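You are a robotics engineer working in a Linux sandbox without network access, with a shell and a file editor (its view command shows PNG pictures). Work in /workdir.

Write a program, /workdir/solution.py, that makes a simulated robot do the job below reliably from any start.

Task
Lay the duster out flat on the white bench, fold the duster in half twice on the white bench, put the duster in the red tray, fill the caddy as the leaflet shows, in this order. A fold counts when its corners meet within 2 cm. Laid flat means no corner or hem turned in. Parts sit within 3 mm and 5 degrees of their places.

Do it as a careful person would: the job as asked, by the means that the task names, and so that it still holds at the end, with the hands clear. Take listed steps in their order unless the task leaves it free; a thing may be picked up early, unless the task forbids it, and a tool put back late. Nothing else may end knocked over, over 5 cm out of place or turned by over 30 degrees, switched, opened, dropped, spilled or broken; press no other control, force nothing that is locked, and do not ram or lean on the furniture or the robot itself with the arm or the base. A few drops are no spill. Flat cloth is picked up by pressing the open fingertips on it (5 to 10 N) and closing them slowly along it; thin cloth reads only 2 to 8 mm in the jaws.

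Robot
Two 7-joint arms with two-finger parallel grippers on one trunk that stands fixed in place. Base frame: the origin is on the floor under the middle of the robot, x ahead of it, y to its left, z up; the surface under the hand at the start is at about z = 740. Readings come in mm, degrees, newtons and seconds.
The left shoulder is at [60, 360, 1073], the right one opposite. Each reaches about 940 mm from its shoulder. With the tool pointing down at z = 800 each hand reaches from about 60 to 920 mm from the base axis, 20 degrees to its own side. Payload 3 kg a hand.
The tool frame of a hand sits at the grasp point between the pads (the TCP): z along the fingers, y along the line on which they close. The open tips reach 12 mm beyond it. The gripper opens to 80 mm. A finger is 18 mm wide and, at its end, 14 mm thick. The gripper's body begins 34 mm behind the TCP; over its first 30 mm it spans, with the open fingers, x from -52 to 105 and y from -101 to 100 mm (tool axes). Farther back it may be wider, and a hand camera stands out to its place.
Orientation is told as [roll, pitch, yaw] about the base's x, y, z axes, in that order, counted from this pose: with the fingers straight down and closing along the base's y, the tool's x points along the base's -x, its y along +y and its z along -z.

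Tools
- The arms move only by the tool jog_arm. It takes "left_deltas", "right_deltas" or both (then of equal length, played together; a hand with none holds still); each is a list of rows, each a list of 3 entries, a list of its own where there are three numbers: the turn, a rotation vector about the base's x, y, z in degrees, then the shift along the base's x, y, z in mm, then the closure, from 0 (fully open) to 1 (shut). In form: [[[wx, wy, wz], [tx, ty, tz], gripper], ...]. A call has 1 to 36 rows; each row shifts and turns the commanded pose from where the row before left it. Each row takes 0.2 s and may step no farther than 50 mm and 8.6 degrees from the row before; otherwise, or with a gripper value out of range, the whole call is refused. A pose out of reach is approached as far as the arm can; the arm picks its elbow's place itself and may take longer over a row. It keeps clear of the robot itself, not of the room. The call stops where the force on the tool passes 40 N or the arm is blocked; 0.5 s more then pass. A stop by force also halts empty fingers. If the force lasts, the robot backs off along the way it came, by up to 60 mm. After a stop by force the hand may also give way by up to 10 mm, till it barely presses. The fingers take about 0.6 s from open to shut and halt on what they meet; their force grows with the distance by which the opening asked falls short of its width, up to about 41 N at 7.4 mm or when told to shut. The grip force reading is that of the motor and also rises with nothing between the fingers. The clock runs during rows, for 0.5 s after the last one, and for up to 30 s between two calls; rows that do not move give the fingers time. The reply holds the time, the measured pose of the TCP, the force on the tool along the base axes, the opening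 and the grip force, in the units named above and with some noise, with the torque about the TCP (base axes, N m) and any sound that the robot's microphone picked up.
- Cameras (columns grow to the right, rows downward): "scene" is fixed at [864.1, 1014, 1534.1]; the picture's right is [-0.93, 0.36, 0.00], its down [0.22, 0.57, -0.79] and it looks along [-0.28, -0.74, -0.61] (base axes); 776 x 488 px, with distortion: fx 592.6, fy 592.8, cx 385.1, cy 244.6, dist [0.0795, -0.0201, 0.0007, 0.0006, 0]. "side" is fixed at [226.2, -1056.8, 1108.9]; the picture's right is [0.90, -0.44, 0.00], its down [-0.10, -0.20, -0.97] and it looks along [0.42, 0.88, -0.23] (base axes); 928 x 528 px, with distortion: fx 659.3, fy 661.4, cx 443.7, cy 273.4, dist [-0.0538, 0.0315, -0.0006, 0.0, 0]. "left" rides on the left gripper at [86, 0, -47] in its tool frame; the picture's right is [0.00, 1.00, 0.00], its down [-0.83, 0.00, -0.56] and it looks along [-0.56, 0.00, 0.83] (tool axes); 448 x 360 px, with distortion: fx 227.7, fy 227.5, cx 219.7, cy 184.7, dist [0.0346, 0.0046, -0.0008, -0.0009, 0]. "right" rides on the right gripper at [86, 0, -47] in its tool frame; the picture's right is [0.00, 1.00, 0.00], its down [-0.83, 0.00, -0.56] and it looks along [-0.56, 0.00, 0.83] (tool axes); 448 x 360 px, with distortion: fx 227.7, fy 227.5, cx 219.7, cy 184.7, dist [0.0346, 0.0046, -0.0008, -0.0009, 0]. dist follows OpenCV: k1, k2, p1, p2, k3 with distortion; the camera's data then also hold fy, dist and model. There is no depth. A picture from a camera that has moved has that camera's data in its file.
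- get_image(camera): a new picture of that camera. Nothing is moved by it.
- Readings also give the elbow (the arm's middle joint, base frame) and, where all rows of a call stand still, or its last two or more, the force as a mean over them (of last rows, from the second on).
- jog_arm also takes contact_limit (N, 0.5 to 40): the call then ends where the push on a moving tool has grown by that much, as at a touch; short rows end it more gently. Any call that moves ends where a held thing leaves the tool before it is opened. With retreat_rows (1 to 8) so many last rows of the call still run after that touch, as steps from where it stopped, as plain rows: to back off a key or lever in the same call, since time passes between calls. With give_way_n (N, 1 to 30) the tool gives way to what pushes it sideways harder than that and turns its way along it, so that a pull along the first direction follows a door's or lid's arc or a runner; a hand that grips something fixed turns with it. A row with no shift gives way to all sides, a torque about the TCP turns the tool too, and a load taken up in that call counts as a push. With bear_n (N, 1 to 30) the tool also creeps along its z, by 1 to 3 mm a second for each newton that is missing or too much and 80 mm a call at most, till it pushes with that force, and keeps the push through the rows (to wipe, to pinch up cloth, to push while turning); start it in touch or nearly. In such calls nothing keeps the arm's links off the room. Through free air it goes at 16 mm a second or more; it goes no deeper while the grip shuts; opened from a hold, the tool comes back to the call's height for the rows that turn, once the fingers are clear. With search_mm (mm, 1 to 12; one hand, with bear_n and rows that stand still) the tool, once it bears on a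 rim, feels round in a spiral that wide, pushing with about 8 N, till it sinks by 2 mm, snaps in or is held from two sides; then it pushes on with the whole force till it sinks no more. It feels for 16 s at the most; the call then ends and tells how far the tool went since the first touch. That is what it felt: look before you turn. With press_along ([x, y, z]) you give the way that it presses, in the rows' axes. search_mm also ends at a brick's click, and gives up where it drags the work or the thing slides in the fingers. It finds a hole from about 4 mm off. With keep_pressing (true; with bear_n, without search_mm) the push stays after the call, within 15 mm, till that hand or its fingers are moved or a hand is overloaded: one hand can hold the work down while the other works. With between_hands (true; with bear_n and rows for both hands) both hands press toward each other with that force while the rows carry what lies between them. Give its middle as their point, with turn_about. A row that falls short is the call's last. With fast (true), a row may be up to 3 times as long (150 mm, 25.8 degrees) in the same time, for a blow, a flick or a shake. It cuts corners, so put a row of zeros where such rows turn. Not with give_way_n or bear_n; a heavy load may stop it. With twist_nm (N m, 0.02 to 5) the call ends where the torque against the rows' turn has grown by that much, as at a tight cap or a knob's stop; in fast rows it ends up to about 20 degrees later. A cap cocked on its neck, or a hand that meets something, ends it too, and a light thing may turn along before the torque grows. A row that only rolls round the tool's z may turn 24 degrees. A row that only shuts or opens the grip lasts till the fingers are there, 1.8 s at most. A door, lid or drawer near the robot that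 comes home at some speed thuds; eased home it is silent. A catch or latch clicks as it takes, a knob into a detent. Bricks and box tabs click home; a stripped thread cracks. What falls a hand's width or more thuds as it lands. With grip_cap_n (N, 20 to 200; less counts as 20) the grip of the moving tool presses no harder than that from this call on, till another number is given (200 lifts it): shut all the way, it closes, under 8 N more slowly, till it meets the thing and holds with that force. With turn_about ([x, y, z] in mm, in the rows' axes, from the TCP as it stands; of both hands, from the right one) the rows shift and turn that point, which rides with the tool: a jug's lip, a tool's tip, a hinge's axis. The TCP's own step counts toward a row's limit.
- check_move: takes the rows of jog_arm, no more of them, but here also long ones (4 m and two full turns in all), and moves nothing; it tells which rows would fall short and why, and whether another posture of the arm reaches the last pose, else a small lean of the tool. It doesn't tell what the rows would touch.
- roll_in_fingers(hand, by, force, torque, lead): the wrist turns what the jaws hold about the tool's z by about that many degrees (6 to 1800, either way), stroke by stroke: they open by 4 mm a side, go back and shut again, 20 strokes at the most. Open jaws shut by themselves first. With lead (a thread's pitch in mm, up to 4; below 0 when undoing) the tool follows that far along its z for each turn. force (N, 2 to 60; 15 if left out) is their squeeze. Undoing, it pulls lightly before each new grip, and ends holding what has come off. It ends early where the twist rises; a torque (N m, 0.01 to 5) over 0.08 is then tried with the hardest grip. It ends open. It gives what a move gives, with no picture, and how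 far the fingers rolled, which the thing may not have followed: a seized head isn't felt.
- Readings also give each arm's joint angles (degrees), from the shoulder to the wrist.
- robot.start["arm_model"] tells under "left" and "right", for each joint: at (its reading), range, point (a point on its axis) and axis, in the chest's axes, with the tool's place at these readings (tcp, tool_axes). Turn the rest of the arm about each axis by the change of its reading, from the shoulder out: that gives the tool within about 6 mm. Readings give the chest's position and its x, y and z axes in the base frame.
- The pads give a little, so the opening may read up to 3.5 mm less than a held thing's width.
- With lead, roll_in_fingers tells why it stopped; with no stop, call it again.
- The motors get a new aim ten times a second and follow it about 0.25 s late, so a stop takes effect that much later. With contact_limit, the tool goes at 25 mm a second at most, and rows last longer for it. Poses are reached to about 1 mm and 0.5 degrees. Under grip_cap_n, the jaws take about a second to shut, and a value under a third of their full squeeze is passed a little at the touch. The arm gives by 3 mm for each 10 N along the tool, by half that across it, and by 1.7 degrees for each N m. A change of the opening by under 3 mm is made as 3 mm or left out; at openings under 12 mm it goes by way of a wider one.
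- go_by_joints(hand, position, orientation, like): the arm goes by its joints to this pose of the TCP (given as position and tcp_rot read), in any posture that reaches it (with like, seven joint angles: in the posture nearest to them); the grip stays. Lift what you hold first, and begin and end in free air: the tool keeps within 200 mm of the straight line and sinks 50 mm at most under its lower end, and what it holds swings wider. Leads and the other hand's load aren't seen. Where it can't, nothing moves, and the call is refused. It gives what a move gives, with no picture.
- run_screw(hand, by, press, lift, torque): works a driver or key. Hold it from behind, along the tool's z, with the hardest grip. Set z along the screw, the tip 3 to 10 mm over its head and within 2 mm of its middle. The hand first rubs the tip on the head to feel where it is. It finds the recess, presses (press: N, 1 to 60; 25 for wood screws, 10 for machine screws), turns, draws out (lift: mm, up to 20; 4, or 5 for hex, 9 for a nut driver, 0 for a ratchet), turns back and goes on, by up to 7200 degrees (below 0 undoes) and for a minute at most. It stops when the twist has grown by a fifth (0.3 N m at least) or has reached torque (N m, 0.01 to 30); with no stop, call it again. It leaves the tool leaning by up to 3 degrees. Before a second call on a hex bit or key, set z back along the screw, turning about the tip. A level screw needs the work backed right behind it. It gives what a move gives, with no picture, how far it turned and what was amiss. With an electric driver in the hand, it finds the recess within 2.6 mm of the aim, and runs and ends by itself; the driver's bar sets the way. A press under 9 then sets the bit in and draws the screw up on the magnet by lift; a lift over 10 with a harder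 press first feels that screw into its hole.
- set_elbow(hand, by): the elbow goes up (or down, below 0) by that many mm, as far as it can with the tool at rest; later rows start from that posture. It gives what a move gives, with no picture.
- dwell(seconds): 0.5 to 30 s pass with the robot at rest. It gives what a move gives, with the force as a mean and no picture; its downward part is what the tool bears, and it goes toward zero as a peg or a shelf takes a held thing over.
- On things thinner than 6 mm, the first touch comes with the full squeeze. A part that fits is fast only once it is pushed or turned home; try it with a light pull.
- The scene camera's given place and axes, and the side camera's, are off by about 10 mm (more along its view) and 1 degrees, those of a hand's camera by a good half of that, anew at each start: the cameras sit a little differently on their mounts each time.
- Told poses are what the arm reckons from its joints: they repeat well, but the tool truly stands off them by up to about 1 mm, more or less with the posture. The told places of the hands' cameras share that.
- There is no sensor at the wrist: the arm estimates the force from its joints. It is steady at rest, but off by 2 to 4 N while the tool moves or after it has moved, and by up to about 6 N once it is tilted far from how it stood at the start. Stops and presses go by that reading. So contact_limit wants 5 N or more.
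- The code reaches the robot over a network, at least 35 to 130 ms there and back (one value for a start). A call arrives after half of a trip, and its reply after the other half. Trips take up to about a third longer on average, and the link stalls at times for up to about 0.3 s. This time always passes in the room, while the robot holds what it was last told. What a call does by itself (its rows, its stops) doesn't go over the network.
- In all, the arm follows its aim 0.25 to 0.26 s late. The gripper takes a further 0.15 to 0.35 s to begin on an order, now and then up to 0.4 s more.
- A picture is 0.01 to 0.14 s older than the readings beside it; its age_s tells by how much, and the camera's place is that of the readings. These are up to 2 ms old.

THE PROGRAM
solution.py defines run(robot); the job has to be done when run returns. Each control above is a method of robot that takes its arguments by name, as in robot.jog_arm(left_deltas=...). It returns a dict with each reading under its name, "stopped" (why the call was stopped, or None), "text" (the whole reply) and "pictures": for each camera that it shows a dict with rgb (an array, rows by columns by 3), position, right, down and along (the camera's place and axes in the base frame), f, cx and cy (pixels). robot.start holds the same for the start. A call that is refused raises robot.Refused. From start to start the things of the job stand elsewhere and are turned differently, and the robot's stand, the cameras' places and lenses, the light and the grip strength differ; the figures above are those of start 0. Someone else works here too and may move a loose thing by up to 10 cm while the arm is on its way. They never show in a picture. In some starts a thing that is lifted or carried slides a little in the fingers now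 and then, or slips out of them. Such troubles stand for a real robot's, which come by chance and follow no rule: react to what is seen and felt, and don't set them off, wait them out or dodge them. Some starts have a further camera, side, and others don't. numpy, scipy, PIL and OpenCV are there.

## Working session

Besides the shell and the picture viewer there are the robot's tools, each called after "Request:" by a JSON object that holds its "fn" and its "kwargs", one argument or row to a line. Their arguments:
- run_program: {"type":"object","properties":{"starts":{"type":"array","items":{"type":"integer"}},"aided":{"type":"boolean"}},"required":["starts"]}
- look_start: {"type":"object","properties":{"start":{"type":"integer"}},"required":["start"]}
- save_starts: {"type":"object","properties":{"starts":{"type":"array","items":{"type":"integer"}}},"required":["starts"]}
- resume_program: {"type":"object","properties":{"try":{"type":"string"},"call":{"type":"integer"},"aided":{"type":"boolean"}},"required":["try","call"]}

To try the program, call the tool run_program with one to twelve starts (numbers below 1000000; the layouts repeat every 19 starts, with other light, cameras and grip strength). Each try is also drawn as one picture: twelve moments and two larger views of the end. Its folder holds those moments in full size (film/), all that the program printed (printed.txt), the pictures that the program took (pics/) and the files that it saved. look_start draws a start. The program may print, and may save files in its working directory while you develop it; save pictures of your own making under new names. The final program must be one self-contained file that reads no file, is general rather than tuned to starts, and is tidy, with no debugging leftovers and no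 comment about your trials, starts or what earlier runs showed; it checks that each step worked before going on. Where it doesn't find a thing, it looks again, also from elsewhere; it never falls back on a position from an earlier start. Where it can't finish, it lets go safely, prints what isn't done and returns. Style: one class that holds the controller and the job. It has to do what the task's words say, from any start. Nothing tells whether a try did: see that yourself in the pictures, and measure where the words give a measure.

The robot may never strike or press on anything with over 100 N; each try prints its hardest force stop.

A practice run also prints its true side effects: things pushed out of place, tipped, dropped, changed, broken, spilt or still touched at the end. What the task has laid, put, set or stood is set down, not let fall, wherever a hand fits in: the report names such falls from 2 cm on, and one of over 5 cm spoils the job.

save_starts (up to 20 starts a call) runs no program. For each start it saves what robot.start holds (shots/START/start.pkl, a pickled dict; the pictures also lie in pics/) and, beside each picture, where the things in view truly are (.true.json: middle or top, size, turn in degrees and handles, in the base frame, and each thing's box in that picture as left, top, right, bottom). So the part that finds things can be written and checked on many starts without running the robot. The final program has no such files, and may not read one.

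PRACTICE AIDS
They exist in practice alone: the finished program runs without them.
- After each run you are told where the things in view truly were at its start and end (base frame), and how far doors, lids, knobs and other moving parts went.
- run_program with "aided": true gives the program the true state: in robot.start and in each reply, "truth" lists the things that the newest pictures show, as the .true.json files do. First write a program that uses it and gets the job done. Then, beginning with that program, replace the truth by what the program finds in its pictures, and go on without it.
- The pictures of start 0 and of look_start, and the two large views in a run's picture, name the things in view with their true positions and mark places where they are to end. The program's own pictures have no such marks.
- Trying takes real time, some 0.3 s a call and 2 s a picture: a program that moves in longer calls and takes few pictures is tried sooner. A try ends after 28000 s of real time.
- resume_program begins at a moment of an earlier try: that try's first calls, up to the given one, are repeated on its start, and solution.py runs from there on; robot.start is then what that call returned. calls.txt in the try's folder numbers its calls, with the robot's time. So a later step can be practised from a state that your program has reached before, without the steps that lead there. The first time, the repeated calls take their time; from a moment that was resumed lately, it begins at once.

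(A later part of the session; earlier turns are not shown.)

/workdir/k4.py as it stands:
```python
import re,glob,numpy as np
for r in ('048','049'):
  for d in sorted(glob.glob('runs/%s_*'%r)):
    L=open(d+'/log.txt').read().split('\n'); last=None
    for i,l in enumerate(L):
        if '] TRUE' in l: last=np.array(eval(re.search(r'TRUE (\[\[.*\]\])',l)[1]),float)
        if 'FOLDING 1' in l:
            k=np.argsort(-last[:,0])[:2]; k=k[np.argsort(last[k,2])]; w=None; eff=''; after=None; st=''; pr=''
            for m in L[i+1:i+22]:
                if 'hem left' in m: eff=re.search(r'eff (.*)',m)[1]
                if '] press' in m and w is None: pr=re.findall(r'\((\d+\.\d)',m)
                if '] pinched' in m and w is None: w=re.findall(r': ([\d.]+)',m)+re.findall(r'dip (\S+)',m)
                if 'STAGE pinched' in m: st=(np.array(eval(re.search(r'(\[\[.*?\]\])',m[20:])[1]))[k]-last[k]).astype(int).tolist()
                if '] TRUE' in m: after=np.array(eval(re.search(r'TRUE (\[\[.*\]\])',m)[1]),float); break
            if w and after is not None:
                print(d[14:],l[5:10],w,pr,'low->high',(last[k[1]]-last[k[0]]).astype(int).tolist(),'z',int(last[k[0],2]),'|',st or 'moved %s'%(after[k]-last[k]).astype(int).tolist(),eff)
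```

```bash
cd /workdir && for s in $(ls runs | grep '^050_start' ); do echo "== $s"; grep -A22 'FOLDING 1' runs/$s/log.txt | grep -E 'FOLDING 1|hem |pinched|LAYER|STAGE|VERDICT 2|corners|set_down' | cut -c1-210; done | head -150
```

```text
== 050_start133
[160 289.0| 896] FOLDING 1 inset 11.0 opening 50 lean 6
[162 292.7| 905] hem left -4.5 eff [[12.9, 7.6], [14.8, 10.7]]
[163 292.7| 907] hem right -1.5 eff []
[169 301.0| 933] pinched {'left': 7.2, 'right': 5.2} () dip 1
[170 301.0| 936] LAYER False [[646, -36, 752], [353, -52, 741], [357, -49, 744], [647, -37, 758]] [645.0, -49.0, 768.0]
[171 301.0| 939] STAGE pinched [[646, -36, 752], [353, -52, 741], [357, -49, 744], [646, -37, 758]] [[645, -49, 768], [653, -188, 766]] [7.2, 5.2]
[174 305.1| 966] corners [[2.6, -2.9], [-2.8, 7.9]] -12
[176 306.6| 980] STAGE placed [[393, -45, 754], [353, -52, 741], [356, -49, 743], [392, -45, 759]] [[388, -57, 768], [386, -196, 768]] [6.8, 5.2]
[187 325.8|1046] VERDICT 2 0.0 True true 8 fumbles 0 [[345, -33, 756], [343, -41, 741], [345, -39, 742], [339, -34, 751]]
== 050_start134
[253 406.0|1258] FOLDING 1 inset 11.0 opening 50 lean 6
[255 409.5|1265] hem left -2.5 eff [[17.2, 4.9], [18.4, 9.2]]
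[256 409.5|1268] hem right -3.5 eff []
[259 414.8|1285] pinched {'left': 2.7, 'right': 4.4} () dip 1
[260 414.8|1288] LAYER False [[650, -68, 779], [379, -119, 754], [362, -119, 741], [676, -61, 746]] [651.0, -74.0, 770.0]
[261 414.8|1291] STAGE pinched [[650, -68, 779], [379, -119, 754], [362, -119, 741], [676, -61, 746]] [[651, -74, 770], [684, -207, 770]] [2.7, 4.4]
[264 418.9|1313] corners [[0.0, 0.0], [-6.5, 6.3]] -10
[266 420.3|1322] STAGE placed [[394, -117, 777], [377, -119, 754], [362, -119, 741], [513, -217, 761]] [[398, -122, 768], [420, -257, 769]] [2.7, 4.2]
[277 437.4|1374] VERDICT 2 0.0 False true 182 fumbles 0 [[361, -109, 746], [369, -113, 745], [360, -115, 741], [510, -213, 760]]
[424 695.4|2136] FOLDING 1 inset 11.0 opening 50 lean 6
[426 698.8|2142] hem left 1.0 eff [[14.0, 6.5], [18.2, 10.6]]
[427 698.8|2145] hem right -2.5 eff []
[432 705.8|2168] pinched {'left': 2.3, 'right': 5.9} () dip 1
[433 705.8|2172] LAYER False [[651, -63, 753], [360, -127, 750], [363, -126, 750], [645, -78, 765]] [644.0, -74.0, 769.0]
[434 705.8|2175] STAGE pinched [[651, -63, 753], [360, -127, 750], [363, -126, 750], [645, -78, 765]] [[644, -74, 769], [681, -206, 769]] [2.3, 5.9]
[437 710.5|2199] corners [[-1.7, -7.6], [-0.9, -0.7]] -7
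[439 711.9|2208] STAGE placed [[502, -162, 754], [359, -126, 749], [361, -126, 750], [393, -141, 765]] [[390, -138, 768], [426, -270, 768]] [2.3, 4.2]
[450 729.0|2249] VERDICT 2 0.0 False true 144 fumbles 0 [[495, -161, 751], [356, -123, 746], [357, -122, 748], [357, -129, 754]]
[627 1044.6|3121] FOLDING 1 inset 11.0 opening 50 lean 6
[629 1048.0|3128] hem left -2.5 eff [[12.9, 7.2], [23.0, 8.5]]
[630 1048.0|3131] hem right -1.5 eff []
[634 1054.3|3153] pinched {'left': 2.5, 'right': 3.8} () dip 1
[635 1054.3|3156] LAYER False [[349, -154, 744], [364, -147, 742], [625, -60, 758], [625, -61, 757]] [629.0, -71.0, 768.0]
[636 1054.3|3160] STAGE pinched [[349, -154, 744], [364, -147, 742], [625, -60, 758], [625, -61, 757]] [[629, -71, 768], [674, -195, 770]] [2.5, 3.8]
[639 1058.3|3183] corners [[-1.8, -4.8], [-2.7, -2.5]] -1
[641 1060.0|3195] STAGE placed [[348, -154, 743], [363, -147, 742], [382, -147, 758], [383, -148, 757]] [[383, -158, 768], [436, -280, 769]] [2.5, 3.8]
[651 1081.4|3257] VERDICT 2 0.0 False true 23 fumbles 0 [[342, -150, 744], [356, -143, 742], [338, -158, 751], [358, -151, 748]]
[656 1089.3|3280] pinched {'right': 3.1} () dip 0.0
[725 1204.1|3677] FOLDING 1 inset 11.0 opening 50 lean 6
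[727 1207.5|3683] hem left 1.0 eff [[12.0, 9.1], [11.5, 11.0]]
[728 1207.5|3686] hem right -2.5 eff []
[733 1214.6|3715] pinched {'left': 5.2, 'right': 2.3} () dip 1
[734 1214.6|3718] LAYER False [[634, -62, 770], [635, -73, 771], [354, -135, 741], [366, -134, 748]] [634.0, -69.0, 769.0]
[735 1214.6|3721] STAGE pinched [[634, -62, 770], [635, -72, 771], [354, -135, 741], [366, -134, 748]] [[634, -69, 769], [680, -200, 768]] [5.2, 2.3]
[738 1218.7|3744] corners [[2.8, -0.8], [0.8, -0.8]] -4
[740 1220.1|3756] STAGE placed [[389, -132, 770], [391, -143, 769], [353, -135, 741], [362, -135, 743]] [[390, -139, 768], [428, -272, 769]] [5.2, 2.3]
[750 1237.7|3810] VERDICT 2 0.0 False true 8 fumbles 0 [[341, -133, 747], [347, -133, 748], [342, -130, 741], [348, -130, 743]]
[756 1244.8|3830] pinched {'right': 2.5} () dip 0.0
== 050_start135
[509 871.5|2815] FOLDING 1 inset 11.0 opening 50 lean 6
[511 875.1|2821] hem left 1.0 eff [[17.5, -2.1], [18.8, 12.7]]
[512 875.1|2824] hem right -2.0 eff []
[518 884.7|2862] pinched {'left': 2.7, 'right': 10.2} () dip 1
[519 884.7|2865] LAYER False [[342, -150, 756], [620, -76, 771], [619, -71, 768], [344, -150, 752]] [623.0, -89.0, 768.0]
[520 884.7|2869] STAGE pinched [[342, -150, 756], [620, -76, 771], [619, -71, 768], [344, -150, 752]] [[623, -89, 768], [662, -221, 769]] [2.7, 10.2]
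[523 888.8|2893] corners [[-0.4, -11.5], [-16.2, 15.3]] -31
[525 890.4|2906] STAGE placed [[342, -150, 755], [364, -140, 772], [364, -135, 770], [343, -150, 752]] [[369, -152, 769], [396, -287, 768]] [2.7, 10.2]
[535 907.7|2951] VERDICT 2 0.0 True true 16 fumbles 0 [[330, -143, 748], [332, -136, 750], [336, -128, 754], [331, -142, 746]]
== 050_start136
[283 459.9|1310] FOLDING 1 inset 11.0 opening 50 lean 6
[285 463.4|1317] hem left -2.0 eff [[6.7, 11.9], [15.5, 7.1]]
[286 463.4|1320] hem right -1.0 eff []
[291 471.1|1345] pinched {'left': 2.4, 'right': 3.1} () dip 1
[292 471.1|1348] LAYER False [[343, -182, 741], [355, -176, 743], [622, -77, 778], [612, -61, 762]] [619.0, -71.0, 770.0]
[293 471.1|1351] STAGE pinched [[343, -182, 741], [355, -176, 743], [622, -77, 778], [612, -61, 762]] [[619, -71, 770], [679, -196, 769]] [2.4, 3.1]
[294 472.3|1357] set_down right
[310 507.4|1477] pinched {'left': 2.8, 'right': 3.1} [] dip 2
[657 1134.7|3332] FOLDING 1 inset 11.0 opening 50 lean 6
[659 1138.1|3339] hem left -0.5 eff [[15.7, 10.3], [17.0, 8.4]]
[660 1138.1|3343] hem right -2.0 eff []
[663 1143.3|3364] pinched {'left': 2.4, 'right': 2.4} () dip 1
[664 1143.3|3368] LAYER False [[657, -77, 764], [379, -118, 753], [364, -123, 745], [655, -76, 758]] [659.0, -89.0, 770.0]
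[665 1143.3|3371] STAGE pinched [[657, -77, 764], [379, -118, 753], [364, -123, 745], [655, -76, 758]] [[659, -89, 770], [683, -226, 770]] [2.4, 2.4]
[668 1147.4|3397] corners [[-4.6, -6.7], [-10.6, 11.1]] -20
[670 1149.1|3410] STAGE placed [[396, -113, 763], [377, -118, 754], [364, -122, 746], [396, -112, 759]] [[396, -125, 768], [410, -262, 768]] [2.4, 2.4]
[680 1170.8|3474] VERDICT 2 0.0 False true 34 fumbles 0 [[354, -110, 750], [367, -113, 748], [358, -118, 743], [388, -110, 753]]
[685 1178.4|3501] pinched {'right': 2.4} () dip 0.0
== 050_start138
[418 740.7|2075] FOLDING 1 inset 11.0 opening 50 lean 0
[420 745.3|2082] hem left -2.0 eff [[-0.2, 8.7], [16.8, 10.5]]
[421 745.3|2085] hem right -1.0 eff []
[425 753.1|2110] pinched {'left': 6.8, 'right': 2.6} () dip 1
[426 753.1|2113] LAYER False [[717, -26, 758], [719, -41, 762], [434, -52, 744], [432, -41, 753]] [717.0, -35.0, 770.0]
[427 753.1|2116] STAGE pinched [[717, -26, 758], [719, -41, 763], [434, -52, 744], [432, -41, 753]] [[717, -35, 770], [730, -179, 769]] [6.8, 2.6]
[430 757.3|2136] corners [[1.9, -13.9], [4.4, 4.2]] -20
[432 759.0|2146] STAGE placed [[466, -43, 757], [467, -58, 761], [432, -54, 745], [430, -42, 752]] [[462, -53, 768], [469, -196, 768]] [6.8, 2.6]
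[445 786.5|2193] VERDICT 2 0.0 False true 20 fumbles 0 [[426, -39, 752], [424, -54, 754], [426, -49, 743], [423, -34, 746]]
== 050_start141
[148 260.6| 737] FOLDING 1 inset 11.0 opening 50 lean 6
[150 263.8| 743] hem left -4.5 eff [[12.6, 9.2], [14.6, 8.3]]
[151 263.8| 746] hem right -1.5 eff []
[155 270.1| 770] pinched {'left': 2.3, 'right': 4.4} () dip 1
[156 270.1| 774] LAYER False [[425, -16, 741], [740, -24, 741], [718, -7, 755], [429, -15, 752]] [719.0, -15.0, 768.0]
[157 270.1| 777] STAGE pinched [[425, -16, 741], [740, -24, 741], [718, -7, 755], [429, -15, 752]] [[719, -15, 768], [727, -153, 769]] [2.3, 4.4]
[160 274.2| 804] corners [[4.1, -1.8], [0.9, 2.0]] -4
[162 275.7| 816] STAGE placed [[425, -16, 741], [490, -39, 746], [463, -17, 756], [428, -14, 748]] [[460, -26, 769], [464, -164, 768]] [2.3, 4.4]
[173 297.3| 881] VERDICT 2 0.0 True true 5 fumbles 0 [[416, -7, 741], [419, -3, 753], [417, -6, 754], [419, -4, 742]]
== 050_start142
[240 409.9|1290] FOLDING 1 inset 11.0 opening 50 lean 6
[242 413.5|1298] hem left 3.5 eff [[9.4, 15.4], [18.5, 11.1]]
[243 413.5|1301] hem right -3.5 eff []
[247 420.0|1320] pinched {'left': 2.5, 'right': 5.5} () dip 1
[248 420.0|1323] LAYER False [[556, -62, 755], [297, -198, 743], [301, -182, 751], [555, -68, 771]] [555.0, -69.0, 770.0]
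[249 420.0|1326] STAGE pinched [[556, -62, 755], [297, -198, 743], [301, -182, 751], [555, -68, 771]] [[555, -69, 770], [626, -188, 770]] [2.5, 5.5]
[252 424.9|1353] corners [[11.3, 4.3], [-10.3, 15.5]] -20
[254 426.6|1365] STAGE placed [[424, -176, 752], [296, -200, 741], [298, -184, 748], [330, -178, 770]] [[331, -179, 769], [384, -306, 768]] [2.5, 5.4]
[267 451.5|1434] VERDICT 2 0.0 False true 129 fumbles 0 [[419, -179, 752], [291, -198, 741], [293, -185, 747], [292, -180, 748]]
[392 664.0|2086] FOLDING 1 inset 11.0 opening 50 lean 6
[394 668.2|2098] hem left -1.0 eff [[12.8, 10.3], [20.8, 6.5]]
[395 668.2|2101] hem right -3.5 eff []
[399 674.6|2127] pinched {'left': 2.5, 'right': 2.1} () dip 1
[400 674.6|2130] LAYER False [[630, -120, 754], [327, -118, 743], [334, -109, 751], [622, -124, 773]] [621.0, -122.0, 769.0]
[401 674.6|2133] STAGE pinched [[630, -120, 754], [327, -118, 743], [334, -109, 751], [622, -124, 773]] [[621, -122, 769], [626, -259, 770]] [2.5, 2.1]
[402 680.9|2159] set_down right
== 050_start143
[438 825.5|2411] FOLDING 1 inset 11.0 opening 50 lean 6
[440 829.4|2417] hem left -4.5 eff [[11.5, 3.2], [15.2, 8.4]]
[441 829.4|2419] hem right -2.5 eff []
[446 836.9|2445] pinched {'left': 3.9, 'right': 8.2} () dip 1
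[447 836.9|2449] LAYER False [[423, -19, 744], [429, -33, 744], [717, -17, 775], [717, -14, 772]] [716.0, -16.0, 769.0]
[448 836.9|2452] STAGE pinched [[423, -19, 744], [429, -33, 744], [718, -17, 775], [717, -14, 772]] [[716, -16, 769], [731, -154, 768]] [3.9, 8.2]
[451 841.2|2476] corners [[-3.4, -1.7], [-0.1, 3.0]] -3
[453 842.9|2485] STAGE placed [[422, -19, 744], [427, -33, 744], [454, -32, 774], [454, -29, 771]] [[454, -31, 769], [465, -170, 768]] [3.9, 8.2]
[464 865.3|2554] VERDICT 2 0.0 False true 15 fumbles 0 [[414, -13, 741], [419, -26, 743], [408, -16, 747], [414, -14, 746]]
[469 873.4|2581] pinched {'right': 2.3} () dip 0.0
[645 1206.3|3601] FOLDING 1 inset 11.0 opening 50 lean 6
[647 1210.5|3609] hem left -2.0 eff [[17.0, 9.6], [18.0, 8.6]]
[648 1210.5|3612] hem right -2.0 eff []
[653 1218.0|3641] pinched {'left': 2.7, 'right': 5.9} () dip 1
[654 1218.0|3645] LAYER False [[426, -20, 745], [716, -16, 779], [714, -2, 788], [432, -29, 751]] [715.0, -19.0, 770.0]
[655 1218.0|3648] STAGE pinched [[426, -20, 745], [716, -16, 779], [714, -2, 788], [432, -29, 751]] [[715, -19, 770], [728, -154, 768]] [2.7, 5.9]
[658 1222.3|3675] corners [[1.7, -2.4], [1.6, -1.4]] 2
[660 1223.9|3685] STAGE placed [[426, -20, 744], [456, -31, 777], [452, -18, 785], [430, -30, 751]] [[458, -33, 768], [466, -170, 768]] [2.7, 5.9]
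[670 1245.2|3755] VERDICT 2 0.0 True true 15 fumbles 0 [[419, -15, 741], [423, -9, 742], [411, -15, 742], [422, -24, 743]]
== 050_start145
[230 420.2|1416] FOLDING 1 inset 11.0 opening 50 lean 6
[232 424.3|1425] hem left 0.0 eff [[16.0, 4.3], [20.0, 10.1]]
[233 424.3|1428] hem right -3.5 eff []
[237 431.2|1455] pinched {'left': 3.5, 'right': 4.5} () dip 1
[238 431.2|1458] LAYER False [[652, -30, 763], [651, -38, 784], [371, -72, 745], [367, -85, 748]] [655.0, -43.0, 769.0]
[239 431.2|1462] STAGE pinched [[653, -30, 763], [652, -38, 784], [371, -72, 745], [367, -85, 748]] [[655, -43, 769], [686, -173, 769]] [3.5, 4.5]
[242 435.5|1491] corners [[4.4, 0.8], [-5.7, 11.7]] -8
[244 437.3|1504] STAGE placed [[403, -67, 763], [397, -75, 784], [367, -75, 743], [364, -87, 747]] [[403, -79, 769], [420, -214, 768]] [3.5, 4.5]
[255 455.2|1556] VERDICT 2 0.0 False true 25 fumbles 0 [[360, -55, 747], [353, -61, 741], [357, -68, 743], [353, -79, 743]]
[260 463.5|1584] pinched {'right': 3.8} () dip 0.0
[344 626.9|2087] FOLDING 1 inset 11.0 opening 50 lean 6
[346 631.1|2095] hem left 2.5 eff [[10.2, 8.3], [16.1, 9.6]]
[347 631.1|2098] hem right -1.5 eff []
[351 638.0|2124] pinched {'left': 2.6, 'right': 3.2} () dip 1
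```

```bash
cd /workdir && sed -i "s/('048','049')/('048','049','050')/" k4.py && python3 k4.py | cut -c1-230; python3 -c "import mujoco" 
```

```text
102 508.8 ['2.5', '5.7'] ['755.7', '756.0'] low->high [1, 2, 1] z 741 | moved [[4, -4, 3], [-24, -4, 1]] 
103 878.5 ['2.5', '4.6'] ['755.5', '754.2'] low->high [2, 3, 12] z 741 | moved [[5, -7, 0], [-16, -2, -9]] 
103 901.5 ['3.5', '3.9'] ['755.4', '754.6'] low->high [-19, 8, 3] z 741 | [[-42, 2, 12], [-23, -20, 29]] 
103 1277. ['2.0', '10.8'] ['755.5', '754.2'] low->high [13, -14, 1] z 741 | moved [[8, -8, 0], [4, -4, 1]] 
103 1302. ['2.9', '11.8'] ['755.2', '754.5'] low->high [9, -10, 2] z 741 | moved [[-5, -3, 5], [-11, 3, -2]] 
103 1324. ['2.8', '3.1'] ['755.4', '754.2'] low->high [-3, 4, 5] z 741 | moved [[-30, 0, 14], [-52, -9, 22]] 
105 1350. ['3.6', '3.6'] ['754.8', '754.1'] low->high [9, -10, 2] z 741 | [[-32, -2, 14], [-41, -1, 14]] 
106 621.9 ['8.7', '4.7'] ['755.5', '753.8'] low->high [-7, 3, 0] z 741 | [[-43, -1, 10], [-29, -6, 33]] 
106 1125. ['2.2', '2.8'] ['754.4', '755.6'] low->high [-5, 16, 7] z 741 | moved [[2, -22, 8], [-24, -12, -7]] 
106 1354. ['1.9', '2.2'] ['755.3', '755.6'] low->high [-2, -4, 2] z 741 | moved [[7, -12, 15], [5, -2, 7]] 
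106 1376. ['3.1', '2.5'] ['755.2', '755.6'] low->high [4, -6, 6] z 750 | moved [[8, 0, -3], [6, 4, -9]] 
106 1400. ['2.5', '2.8'] ['755.1', '755.4'] low->high [-2, 2, 0] z 747 | moved [[-25, 3, -3], [-5, -1, -6]] 
106 1422. ['2.8', '1.9'] ['755.1', '755.3'] low->high [-18, 2, 3] z 741 | moved [[-9, -14, 2], [5, 1, -3]] 
110 374.8 ['2.5', '3.4'] ['754.9', '756.3'] low->high [7, -9, 1] z 741 | moved [[4, -5, 0], [-25, -3, 1]] 
110 879.0 ['3.4', '12.9'] ['755.2', '756.1'] low->high [10, -13, 5] z 741 | [[-29, -11, 29], [-38, -11, 22]] 
112 996.0 ['2.4', '2.4'] ['755.1', '755.2'] low->high [4, 335, 8] z 741 | moved [[-5, 0, 0], [-16, -6, 0]] 
112 1019. ['2.4', '2.4'] ['755.0', '755.3'] low->high [-5, 6, 16] z 741 | moved [[-18, 0, 0], [-13, -2, 0]] 
112 1043. ['2.4', '2.4'] ['755.8', '756.9'] low->high [0, 4, 16] z 741 | moved [[-15, 7, 0], [-13, 7, 1]] 
112 1067. ['2.8', '2.1'] ['755.2', '755.2'] low->high [-3, -327, 10] z 748 | moved [[-4, 7, 3], [-3, 14, 0]] 
113 1319. ['2.6', '3.1'] ['754.9', '753.5'] low->high [-3, 10, 0] z 751 | moved [[-2, -4, 4], [2, -3, 7]] 
113 1342. ['2.6', '3.3'] ['755.0', '753.9'] low->high [1, 11, 3] z 755 | moved [[-11, 5, -9], [0, 0, -9]] 
113 1363. ['2.6', '3.3'] ['754.9', '753.8'] low->high [12, 6, 3] z 746 | moved [[-9, -3, 3], [-12, 1, -7]] 
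113 1384. ['3.3', '3.3'] ['755.1', '754.0'] low->high [-9, -10, 7] z 742 | [[-36, -3, 15], [-26, -10, 9]] 
95 332.6 ['2.7', '4.4'] ['754.8', '756.1'] low->high [-1, 2, 5] z 742 | moved [[3, -5, 0], [-2, -3, 4]] 
95 353.8 ['3.8', '4.6'] ['755.0', '756.1'] low->high [-6, 4, 9] z 742 | [[-41, -7, 12], [-36, -5, 10]] 
97 378.9 ['2.4', '10.4'] ['755.5', '754.3'] low->high [4, -8, 4] z 741 | moved [[9, -5, 0], [-20, -6, -1]] 
97 755.2 ['2.4', '1.8'] ['754.9', '756.4'] low->high [-2, 14, 3] z 746 | moved [[-9, -32, -4], [4, -17, -8]] 
97 1023. ['12.0', '7.2'] ['755.4', '754.6'] low->high [-7, 1, 1] z 741 | [[-41, -4, 23], [-27, -7, 17]] 
98 788.5 ['4.7', '13.3'] ['755.5', '756.2'] low->high [-6, 2, 14] z 741 | [[-38, -2, 13], [-31, -13, 21]] 
114 825.6 ['4.0', '2.3', '3.0'] ['754.7', '754.2'] low->high [-1, -2, 2] z 741 | moved [[-10, -13, 0], [-8, -2, 7]] [[16.6, 21.4], [18.5, 22.5]]
114 1014. ['4.0', '6.6', '3.0'] ['754.3', '755.6'] low->high [-1, -14, 17] z 743 | [[-43, -22, 10], [-35, -23, 15]] [[6.6, 16.7], [19.4, 22.6]]
115 608.5 ['2.5', '4.7', '3.0'] ['754.2', '754.5'] low->high [0, -1, 14] z 741 | moved [[-12, -16, 0], [-4, 1, 4]] [[13.8, 10.6], [14.8, 10.7]]
115 649.5 ['3.2', '6.5', '3.0'] ['754.1', '754.7'] low->high [15, 16, 7] z 741 | [[-19, -1, 12], [-33, -6, 37]] [[-0.4, -5.1], [14.4, 11.1]]
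115 955.9 ['4.7', '3.2', '3.0'] ['754.1', '754.8'] low->high [-8, -2, 9] z 744 | [[-41, -8, 9], [-31, -18, 22]] [[12.7, 8.8], [14.3, 16.9]]
117 781.9 ['2.1', '0.0', '5.0'] ['756.0', '757.6'] low->high [1, -1, 12] z 741 | moved [[-8, -3, 8], [-7, -16, 13]] [[17.7, 12.2], [18.8, 11.2]]
117 828.4 ['3.3', '1.9', '5.0'] ['756.0', '755.7'] low->high [3, -7, 14] z 744 | moved [[-18, -5, 6], [-9, -7, 4]] [[9.8, 15.0], [17.0, 12.6]]
119 379.6 ['4.6', '2.6', '5.0'] ['756.2', '755.6'] low->high [2, -3, 2] z 743 | moved [[-9, -5, -2], [-9, -2, -4]] [[17.1, 22.2], [20.2, 20.4]]
119 425.3 ['13.2', '2.4', '3.0'] ['754.6', '754.1'] low->high [-8, 2, 0] z 741 | moved [[-20, -2, 0], [-27, -11, 0]] [[17.3, 15.4], [14.9, 23.2]]
119 475.9 ['2.6', '2.9', '5.0'] ['756.2', '755.6'] low->high [-42, -6, 0] z 741 | moved [[8, 3, 0], [34, 0, 0]] [[9.7, -16.8], [12.9, 25.5]]
122 382.1 ['2.4', '2.7', '3.0'] ['755.4', '756.0'] low->high [2, -15, 1] z 745 | moved [[-1, -18, -2], [9, -14, -5]] [[-1.9, 20.6], [13.2, 19.5]]
122 551.0 ['2.4', '3.7', '3.0'] ['755.0', '754.4'] low->high [0, -8, 3] z 747 | moved [[-21, -7, 1], [-7, -8, 9]] [[3.5, 16.7], [11.5, 17.1]]
126 509.4 ['2.9', '4.6', '3.0'] ['754.3', '754.6'] low->high [7, -2, 2] z 741 | moved [[2, 3, 0], [7, 11, -1]] []
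126 683.2 ['3.8', '1.9', '3.0'] ['754.3', '754.7'] low->high [-3, -3, 4] z 741 | moved [[-10, -18, 0], [0, -13, 19]] [[13.1, 12.7], [15.7, 16.1]]
126 725.3 ['12.5', '6.0', '3.0'] ['754.2', '754.4'] low->high [1, 14, 7] z 741 | [[-33, -8, 21], [-36, -4, 23]] [[-4.5, 14.1], [9.1, 17.3]]
131 260.4 ['2.2', '2.2', '5.0'] ['755.1', '757.2'] low->high [0, -1, 2] z 741 | moved [[-6, -10, 0], [-7, -21, 0]] [[15.8, 11.8], [16.7, 12.2]]
131 311.8 ['2.6', '0.0', '5.0'] ['755.1', '757.1'] low->high [-4, -1, 0] z 741 | moved [[-15, -18, 2], [-9, -7, 0]] [[10.8, 7.6], [9.9, 11.6]]
131 642.9 ['2.9', '2.9', '5.0'] ['755.2', '757.7'] low->high [-6, 9, 5] z 746 | moved [[-8, -4, 5], [-13, -7, -2]] [[6.4, 12.2], [16.4, 8.1]]
131 1161. ['2.9', '1.9', '5.0'] ['755.1', '757.2'] low->high [1, -3, 11] z 741 | moved [[1, -7, 1], [-3, -6, -1]] [[13.3, 17.7], [16.5, 17.7]]
131 1348. ['5.4', '6.7', '3.0'] ['753.7', '756.0'] low->high [-1, 3, 1] z 749 | [[-19, -33, 25], [-23, -29, 21]] [[9.4, 9.7], [12.5, 10.5]]
132 287.6 ['5.6', '0.0', '5.0'] ['756.2', '756.4'] low->high [0, -5, 7] z 741 | moved [[-16, -2, 0], [-14, 1, -2]] [[13.3, 13.9], [18.3, 14.2]]
133 289.0 ['7.2', '5.2', '1'] ['754.8', '752.9'] low->high [-3, -2, 9] z 741 | [[-34, -3, 11], [-31, -2, 8]] [[12.9, 7.6], [14.8, 10.7]]
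134 406.0 ['2.7', '4.4', '1'] ['755.1', '755.7'] low->high [-4, -2, 4] z 741 | [[-5, -12, 5], [-27, -17, 34]] [[17.2, 4.9], [18.4, 9.2]]
134 695.4 ['2.3', '5.9', '1'] ['755.0', '755.5'] low->high [-3, -5, 1] z 744 | [[-24, -15, 9], [-27, -25, 20]] [[14.0, 6.5], [18.2, 10.6]]
134 1044. ['2.5', '3.8', '1'] ['754.9', '755.8'] low->high [-2, 10, 4] z 742 | [[-30, -13, 15], [-28, -22, 12]] [[12.9, 7.2], [23.0, 8.5]]
134 1204. ['5.2', '2.3', '1'] ['755.1', '755.5'] low->high [-2, 0, 1] z 749 | [[-31, -24, 22], [-30, -14, 20]] [[12.0, 9.1], [11.5, 11.0]]
135 871.5 ['2.7', '10.2', '1'] ['754.8', '755.6'] low->high [-14, -5, 4] z 741 | [[-36, -10, 27], [-21, -10, 26]] [[17.5, -2.1], [18.8, 12.7]]
136 459.9 ['2.4', '3.1', '1'] ['755.9', '753.8'] low->high [-8, 6, 0] z 746 | [[-27, -28, 32], [-29, -18, 16]] [[6.7, 11.9], [15.5, 7.1]]
136 1134. ['2.4', '2.4', '1'] ['756.1', '755.5'] low->high [2, -1, 7] z 741 | [[-34, -8, 17], [-34, -8, 16]] [[15.7, 10.3], [17.0, 8.4]]
138 740.7 ['6.8', '2.6', '1'] ['754.3', '754.2'] low->high [-1, -17, 2] z 741 | [[-35, -10, 17], [-32, -8, 20]] [[-0.2, 8.7], [16.8, 10.5]]
141 260.6 ['2.3', '4.4', '1'] ['754.0', '753.5'] low->high [-1, 2, 5] z 741 | [[-12, -23, 0], [-33, -8, 9]] [[12.6, 9.2], [14.6, 8.3]]
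142 409.9 ['2.5', '5.5', '1'] ['754.8', '755.0'] low->high [8, -6, 7] z 746 | [[-23, -26, 9], [-32, -26, 18]] [[9.4, 15.4], [18.5, 11.1]]
142 664.0 ['2.5', '2.1', '1'] ['754.6', '754.0'] low->high [4, -8, 9] z 741 | [[-19, -19, 13], [-31, -15, 23]] [[12.8, 10.3], [20.8, 6.5]]
143 825.5 ['3.9', '8.2', '1'] ['754.7', '753.8'] low->high [5, 4, 5] z 746 | [[-26, -14, 29], [-32, -15, 21]] [[11.5, 3.2], [15.2, 8.4]]
143 1206. ['2.7', '5.9', '1'] ['754.8', '753.8'] low->high [-1, 1, 4] z 744 | [[-33, -16, 35], [-34, -3, 40]] [[17.0, 9.6], [18.0, 8.6]]
145 420.2 ['3.5', '4.5', '1'] ['755.0', '754.0'] low->high [-5, -5, 11] z 743 | [[-33, -14, 20], [-29, -17, 30]] [[16.0, 4.3], [20.0, 10.1]]
145 626.9 ['2.6', '3.2', '1'] ['754.8', '754.0'] low->high [-1, -6, 11] z 743 | [[-28, -17, 10], [-32, -15, 18]] [[10.2, 8.3], [16.1, 9.6]]
145 876.7 ['11.5', '11.8', '1'] ['754.9', '754.7'] low->high [-4, -6, 9] z 744 | [[-6, 0, 0], [-3, 2, 0]] []
145 1160. ['4.8', '4.5', '1'] ['755.0', '753.9'] low->high [-3, -8, 10] z 742 | [[-35, -8, 12], [-29, -17, 21]] [[10.2, 7.8], [17.7, 12.1]]
147 222.9 ['2.5', '11.7', '1'] ['753.7', '754.0'] low->high [-2, -6, 2] z 742 | [[-34, -9, 5], [-34, -4, 17]] [[9.9, 7.7], [15.8, 10.0]]
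147 560.9 ['8.5', '3.8', '1'] ['753.8', '753.9'] low->high [8, -4, 3] z 750 | [[-25, -14, 6], [-38, -17, 18]] [[11.3, 9.8], [15.6, 1.9]]
147 819.3 ['2.9', '2.9', '1'] ['753.7', '755.4'] low->high [6, -4, 1] z 747 | [[-28, -4, 23], [-32, -11, 22]] [[11.1, 8.5], [15.6, 2.9]]
150 403.5 ['2.1', '5.9', '1'] ['754.9', '755.7'] low->high [-4, 6, 5] z 747 | [[-40, -17, 11], [-4, -25, 2]] [[3.2, 18.6], [10.1, 16.5]]
150 1229. ['2.8', '10.8', '1'] ['754.8', '754.6'] low->high [-4, -15, 9] z 741 | [[-17, -3, 0], [-16, -3, 0]] []
151 590.7 ['2.7', '3.1', '1'] ['754.6', '753.8'] low->high [-9, -14, 12] z 741 | [[-37, -14, 17], [-28, -2, 18]] [[2.1, 2.6], [15.5, 12.4]]
151 970.5 ['2.4', '4.4', '1'] ['754.2', '753.8'] low->high [3, -1, 3] z 741 | [[-34, -12, 23], [-35, -9, 42]] [[16.8, 9.4], [15.7, 12.3]]
```

```bash
cd /workdir && cat g4.py | head -60; cat g8.py; cat k3.sh; ls runs/050_start134; ls runs/050_start134/pics | head -5; ls runs/050_start134/pics | wc -l
```

```text
import sys,glob,pickle,numpy as np,cv2
import core
def load(d):
    V=[]
    with open(d+'/views.pkl','rb') as f:
        while True:
            try: V.append(pickle.load(f))
            except Exception: break
    return V
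class J(core.Job):
    def __init__(s): s.mount={h:np.zeros(6) for h in core.HANDS}
j=J()
def proj(v,P): return j.project(v,P,v['mount'])
def sheet(T,cols,name='v/a.png'):
    h=max(t.shape[0] for t in T); w=max(t.shape[1] for t in T)
    T=[np.pad(t,((0,h-t.shape[0]+2),(0,w-t.shape[1]+2),(0,0))) for t in T]; T+=[T[0]*0]*(-len(T)%cols)
    cv2.imwrite(name,np.vstack([np.hstack(T[i:i+cols]) for i in range(0,len(T),cols)])[...,::-1])
if __name__=='__main__':
    T=[]
    for d in sorted(glob.glob('runs/%s_*'%sys.argv[1])):
        for v in load(d):
            if v['last']==sys.argv[2]:
                c=np.array(v['truth']['duster']['own_corners'],float); p=proj(v,c); m=p.mean(0).astype(int)
                im=np.pad(v['rgb'],((100,100),(100,100),(0,0)))[m[1]+40:m[1]+160,m[0]+10:m[0]+190]
                im=cv2.resize(im,None,fx=2.6,fy=2.6,interpolation=cv2.INTER_CUBIC)
                for q in p: cv2.circle(im,tuple(((q-m+(90,60))*2.6).astype(int)),2,(255,0,0),-1)
                cv2.putText(im,'%s %d e%.0f'%(d[14:],v['n'],np.linalg.norm(c[:,None,:2]-c[:,:2],axis=2).max()),(3,14),0,0.5,(0,0,255),1)
                T.append(im)
    sheet(T,4)
import sys,ast,re
from g4 import *
from g1 import lines
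def rect(v,cx,cy,w=560,h=560,s=0.5,z=742):
    u,r=np.meshgrid(np.arange(int(w*s)),np.arange(int(h*s)))
    P=np.stack([cx+h/2-r/s,cy+w/2-u/s,np.full(u.shape,z)],-1)
    im=cv2.remap(v['rgb'],proj(v,P).astype(np.float32),None,cv2.INTER_CUBIC)
    f=lambda p:(int((cy+w/2-p[1])*s),int((cx+h/2-p[0])*s))
    return im,f
if __name__=='__main__':
    T=[]
    for a in sys.argv[3:]:
        st,lo,hi=a.split(':'); d='runs/%s_start%s'%(sys.argv[1],st); V={v['n']:v for v in load(d)}; L=list(lines(d))
        for i,(n,t,s) in enumerate(L):
            if s.startswith('TRUE') and int(lo)<=t<=int(hi) and n in V:
                c=np.array(ast.literal_eval(s[5:s.index(' top')]),float); m=(c.max(0)+c.min(0))/2
                im,f=rect(V[n],m[0],m[1],480,480,0.47)
                for p in c: cv2.circle(im,f(p),2,(255,0,0),-1)
                lab=''
                for _,_,x in L[i+1:]:
                    if x.startswith('TRUE'): break
                    if x.startswith('DO'):
                        lab+=x.split()[1]+' '+x.split()[-1]
                        for e in ast.literal_eval(x[x.index('['):x.index(' lean')]): cv2.circle(im,f(e[0]),5,(0,0,255),1)
                    if x.startswith('draw_out'): lab+='D'; cv2.circle(im,f([float(q) for q in re.findall(r'-?[\d.]+',x)]),5,(0,0,255),1)
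                    if x.startswith('smooth'): lab+='s'
                    if x.startswith('FOLDING'): lab+='FOLD'
                    if x.startswith('pinched'): lab+=' '+'/'.join(re.findall(r': ([\d.]+)',x))
                cv2.putText(im,'%s %d %s'%(st,t,lab),(2,11),0,0.4,(255,0,0),1); T.append(im)
    sheet(T,int(sys.argv[2]))
grep -E "FOLDING|VERDICT|DO |draw_out|NOFOLD|corners|set_down|slew|draw_in|in tray|pinched \{|hem (left|right)|square_up|sheet|smooth" runs/$1_start$2/log.txt | sed 's/^\[ *[0-9]* *\([0-9]*\)\.[0-9]|[ 0-9]*\]/\1/' | sed -E "s/'left': //; s/'right': //g; s/\.0([],) ])/\1/g; s/ dip 0$//; s/sheet \[\[.*\]\] folds/S/; s/smooth \[.*/sm/; s/ eff .*//; s/hem (left|right)/h/; s/fumbles.*//; s/\[\(\[.*\)\] lean/L/; s/ +/ /g; s/5.199999999999999/5.2/; s/ S 0 \[ *-?[0-9]+ +-?[0-9]{3}[^|]*//g; s/inset|opening|lean|shear|creases//g; s/\['left', 'right'\]/s/; s/pinched/p/; s/\(\) //; s/\[\] //; s/\. / /g" | awk '{ if ($2=="h" || $2=="p" || $2=="corners" || $2=="sm" || $2=="S" || $2=="VERDICT") printf(" | %s", substr($0, index($0,$2))); else printf("\n%s", $0) }'; echo
calls.txt
film
film.png
log.txt
pics
printed.txt
solution.py
views.pkl
000_left.json
000_left.png
000_right.json
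000_right.png
000_scene.json
318
```

```bash
cd /workdir && ls; for f in $(ls e[0-9]*.py | sort -V); do echo "--- $f: $(grep -E 'def |inset|push' $f | head -8 | cut -c1-150 | tr '\n' ';' | cut -c1-520)"; done | tail -28; head -3 runs/050_start134/calls.txt | cut -c1-300
```

```text
__pycache__
cal.py
core.py
core_old.py
cv.py
dev.py
e1.py
e10.py
e11.py
e12.py
e13.py
e14.py
e15.py
e16.py
e17.py
e18.py
e19.py
e2.py
e20.py
e21.py
e22.py
e23.py
e24.py
e25.py
e26.py
e27.py
e3.py
e4.py
e5.py
e6.py
e7.py
e8.py
e9.py
ed.py
f1.py
f2.py
folds.py
g1.py
g10.py
g2.py
g3.py
g4.py
g5.py
g6.py
g7.py
g8.py
g9.py
grip.py
h1.py
h2.py
h3.py
h4.py
h5.py
h6.py
h7.py
h8.py
hk.py
hooks.py
hs.py
k.sh
k1.py
k2.py
k3.sh
k4.py
k5.py
k6.py
k7.py
k8.py
k9.py
kink.py
lab.py
last.sh
lib.py
mk.sh
mkl.sh
mont.py
mounts.py
mounts_dev.py
p1.py
p2.py
pics
pin.py
pk.py
runs
seq.py
seq2.py
seq3.py
setup.py
shots
show.sh
solution.py
src
src_ctx12
src_ctx13
src_ctx14
src_ctx15
src_ctx15a
src_ctx5
src_ctx6
src_ctx7
src_ctx8
src_ctx9
st.tpl
start0
sv.py
t1.py
t10.py
t11.py
t12.py
t13.py
t14.py
t15.py
t16.py
t17.py
t18.py
t2.py
t3.py
t4.py
t5.py
t6.py
t7.py
t8.py
t9.py
tong.py
top.py
truth.py
v
views.py
wr.py
zoom.py
--- e1.py: def run(robot):;
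--- e2.py: def side_rot(h, az=20, dip=15):;def run(robot):;
--- e3.py: def pinch(x, G, op=0.55, F=7):;def look(x, Z, tag):;def lay(x, Z, w, RL, RR, back=110):;    def both(xx, z): return dict(left=([xx, Z[1] + w / 2, z], RL), right=([xx, Z[1] - w / 2, z], RR));def stretch(x, d):;def run(robot):;
--- e4.py: def trial(x, h, k, along, inward, ang, op, n=8, F=7, pics=False):;def run(robot):;
--- e5.py: def fold1(x, s=32, lat=16):;def run(robot):;    def both(xx, z): return dict(left=([xx, Z[1] + w / 2, z], None), right=([xx, Z[1] - w / 2, z], None));
--- e6.py: def views(x, holder, obs, H, yaw0, tag, n=6, step=30):;def unfold(x, Z, first):;    def drop(h):;def lay(x, Z, w, s, z):;    def both(xx, z): return dict(left=([xx, Z[1] + w / 2, z], None), right=([xx, Z[1] - w / 2, z], None));def pinch3(x, G, shut, w=56, F=7, n=5):;def cycle(x, Z, rng):;def run(robot):;
--- e7.py: def run(robot):;
--- e8.py: def run(robot):;    j.inset = 30;        j.inset = float(rng.choice([10, 30])); j.note('inset', j.inset);
--- e9.py: def run(robot):;    def ok(W):;
--- e10.py: def run(robot):;        j.inset = float(j.rng.choice([0, 8])); j.sweep = float(j.rng.choice([8, 22]));        j.note('DO', kind, 'area %.2f' % area, j.inset, j.sweep, hold and [hold[0][h][0].round()[:2].tolist() for h in HANDS]);
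--- e11.py: def run(robot):;
--- e12.py: def run(robot):;    def vary(): j.inset = float(j.rng.choice([2, 8])); j.sweep = float(j.rng.choice([8, 45]));    def f():;
--- e13.py:     def vary(j):;        j.push = float(r.choice([6, 9]));    def laid(j, kind, ends):;        j.last = dict(kind=kind, push=j.push, holds={h: e[1:] for h, e in zip(HANDS, ends)}, styles=j.styles, width={h: j.width(h) for h in HANDS}, at;    def sheet(j, outline, length, *a):;    def see_duster(j, *a, **k):;    def flatten(j, outline):;def run(robot):;
--- e14.py:     def sheet(j, outline, length, breadth, slack, blunt):;def go(j):;def run(robot):;
--- e15.py:     def setup(j):;    def vary(j):;    def laid(j, kind, ends):;    def put_in(j, name, grips):;def run(robot):;
--- e16.py:     def snap(j, tag):;    def jog(j, rows, **o):;    def take_up_slack(j, *a):;    def let_go(j, drifts, opening=44.0):;def go(j):;def run(robot):;
--- e17.py:     def snap(j, tag):;    def let_go(j, drifts, opening=44.0):;def go(j):;def run(robot):;
--- e18.py:     def setup(j):;        j.tip_inset, j.tip_margin = [(18, 28), (40, 40)][int(r.random() < 0.65)];        j.note('SETUP', j.tip_inset, j.tip_margin);    def vary(j):;        j.first_inset = int(r.choice([4, 8]));    def laid(j, kind, ends):;    def fold(j, spots, goals):;    def stow(j, near):;
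--- e19.py:     def smooth(j, *a):;def go(j):;def run(robot):;
--- e20.py:     def corners_now(j):;    def error(j, folds):;    def vary(j):;    def after(j, what):;    def smooth(j, *a):;    def fold(j, spots, goals, tilt, least=0.8):;        def arc(hand, start):;    def nudge(j, corner, middle, by):;
--- e21.py: def go(j):;def run(robot):;
--- e22.py: def go(j):;def run(robot):;
--- e23.py: def go(j):;def run(robot):;
--- e24.py: def go(j):;    def laid(kind, start):;def run(robot):;
--- e25.py:     def corners_now(j):;    def error(j, folds):;    def variant(j): return '%s side %.1f' % (j.kind, j.sidestep);    def open_up(j, outline):;    def fold(j, box, folds):;    def laid(j, kind, start):;    def neat(j, outline, box, folds, level=0.0):;def run(robot):;
--- e26.py:     def corners_now(j):;    def error(j, folds):;    def open_up(j, outline):;    def fold(j, folds, *plan):;    def laid(j, kind, start):;    def slanted(j, corner, outs, tag):;    def neat(j, outline, box, folds, level=0.0):;    def hem_offset(j, hand, point, inward):;
--- e27.py:     def corners_now(j):;    def error(j, folds):;    def laid(j, kind, start):;    def layer_left(j, *a):;    def neat(j, outline, box, folds, level=0.0):;def run(robot):;
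1 1.3 s jog_arm
2 2.9 s jog_arm
3 2.9 s get_image
```

```bash
cd /workdir && ls -d runs/0[0-4]* | sed 's/runs\///; s/_start/ /' | awk '{a[$1]=a[$1]" "$2} END{for(k in a) print k, a[k]}' | sort; grep -h -A6 'draw_in' runs/0{48,49,50}_*/log.txt | grep pinched | cut -c1-80
```

```text
002  0
003  0 1 3 8
004  0 1 17 5 8
005  5
006  5
007  0 1 11 12 13 14 4 5 6 7 8 9
008  5
009  5
010  0 1 10 12 15 17 18 2 3 4 8 9
011  16
012  0 1 10 11 2 3 4 5 6 7 8 9
013  19 21 22 24 26 28 29 31 33 34 36 37
014  0
015  0 1 10 12 14 16 17 2 3 5 8 9
016  0 1 10 12 13 17 2 4 5 7 8 9
017  0
018  1
019  1
020  40 41 42 43 44 45 46 47 48 49 55 56
021  40
022  40
023  57 58 59 60 61 62 63 64 65 66 67 68
024  40
025  69 70 71 72 73 74 75 76 77 78 79 80
026  71
027  71
028  71
029  71
030  71
031  71
032  71
033  71
034  71
035  71
036  71
037  71
038  71
039  71
040  71
041  71
042  71
043  71
044  71
045  71
046  71
047  71
048  100 102 103 104 105 106 110 112 113 95 97 98
049  114 115 116 117 119 121 122 123 124 126 131 132
[787 1446.5|3656] pinched {'right': 4.5} ()
[374 742.6|2064] pinched {'right': 4.7} ()
[510 981.7|2733] pinched {'right': 6.3} ()
[797 1489.5|3886] pinched {'right': 2.6} ()
[249 468.2|1316] pinched {'right': 3.6} ()
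[480 893.8|2341] pinched {'right': 5.0} ()
[450 821.2|2683] pinched {'right': 4.1} () dip 0.0
[209 361.6|1117] pinched {'right': 6.8} () dip 0.0
[556 942.7|3028] pinched {'right': 6.0} () dip 0.0
[195 336.2| 966] pinched {'right': 3.4} () dip 0.0
[693 1285.2|3872] pinched {'right': 3.5} () dip 0.0
[611 1046.0|2985] pinched {'right': 3.1} () dip 0.0
```

```bash
cd /workdir; for r in 026 027 028 029 030 031 032 033 034 035 036 037 038 039 040 041 042 043 044 045 046 047; do echo "== $r: $(grep -E 'pinched|VERDICT|RESULT|STAGE|after|error|VAR' runs/${r}_start71/log.txt 2>/dev/null | cut -c18-150 | head -5 | tr '\n' ';' | cut -c1-420)"; done
```

```text
== 026: 
== 027: 
== 028: 
== 029: 
== 030: 
== 031: pinched {'left': 0.0, 'right': 2.3} ();
== 032: pinched {'left': 2.1, 'right': 1.8} ();
== 033: 
== 034: 
== 035: 
== 036: 
== 037: 
== 038: 
== 039: 
== 040: 
== 041: 
== 042: 
== 043: >> OFF after diag (to ends, to open side) [[-6, 2], [5, -3], [-17, -5]];>> OFF after straddle (to ends, to open side) [[-5, 2], [7, -6], [-18, -8]];>> OFF after diag2 (to ends, to open side) [[-4, 2], [3, -13], [-19, -13]];>> OFF after open (to ends, to open side) [[-7, -1], [7, -5], [-12, 6]];
== 044: 
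== 045: 
== 046: 
== 047: pinched {'right': 4.9} ();
```

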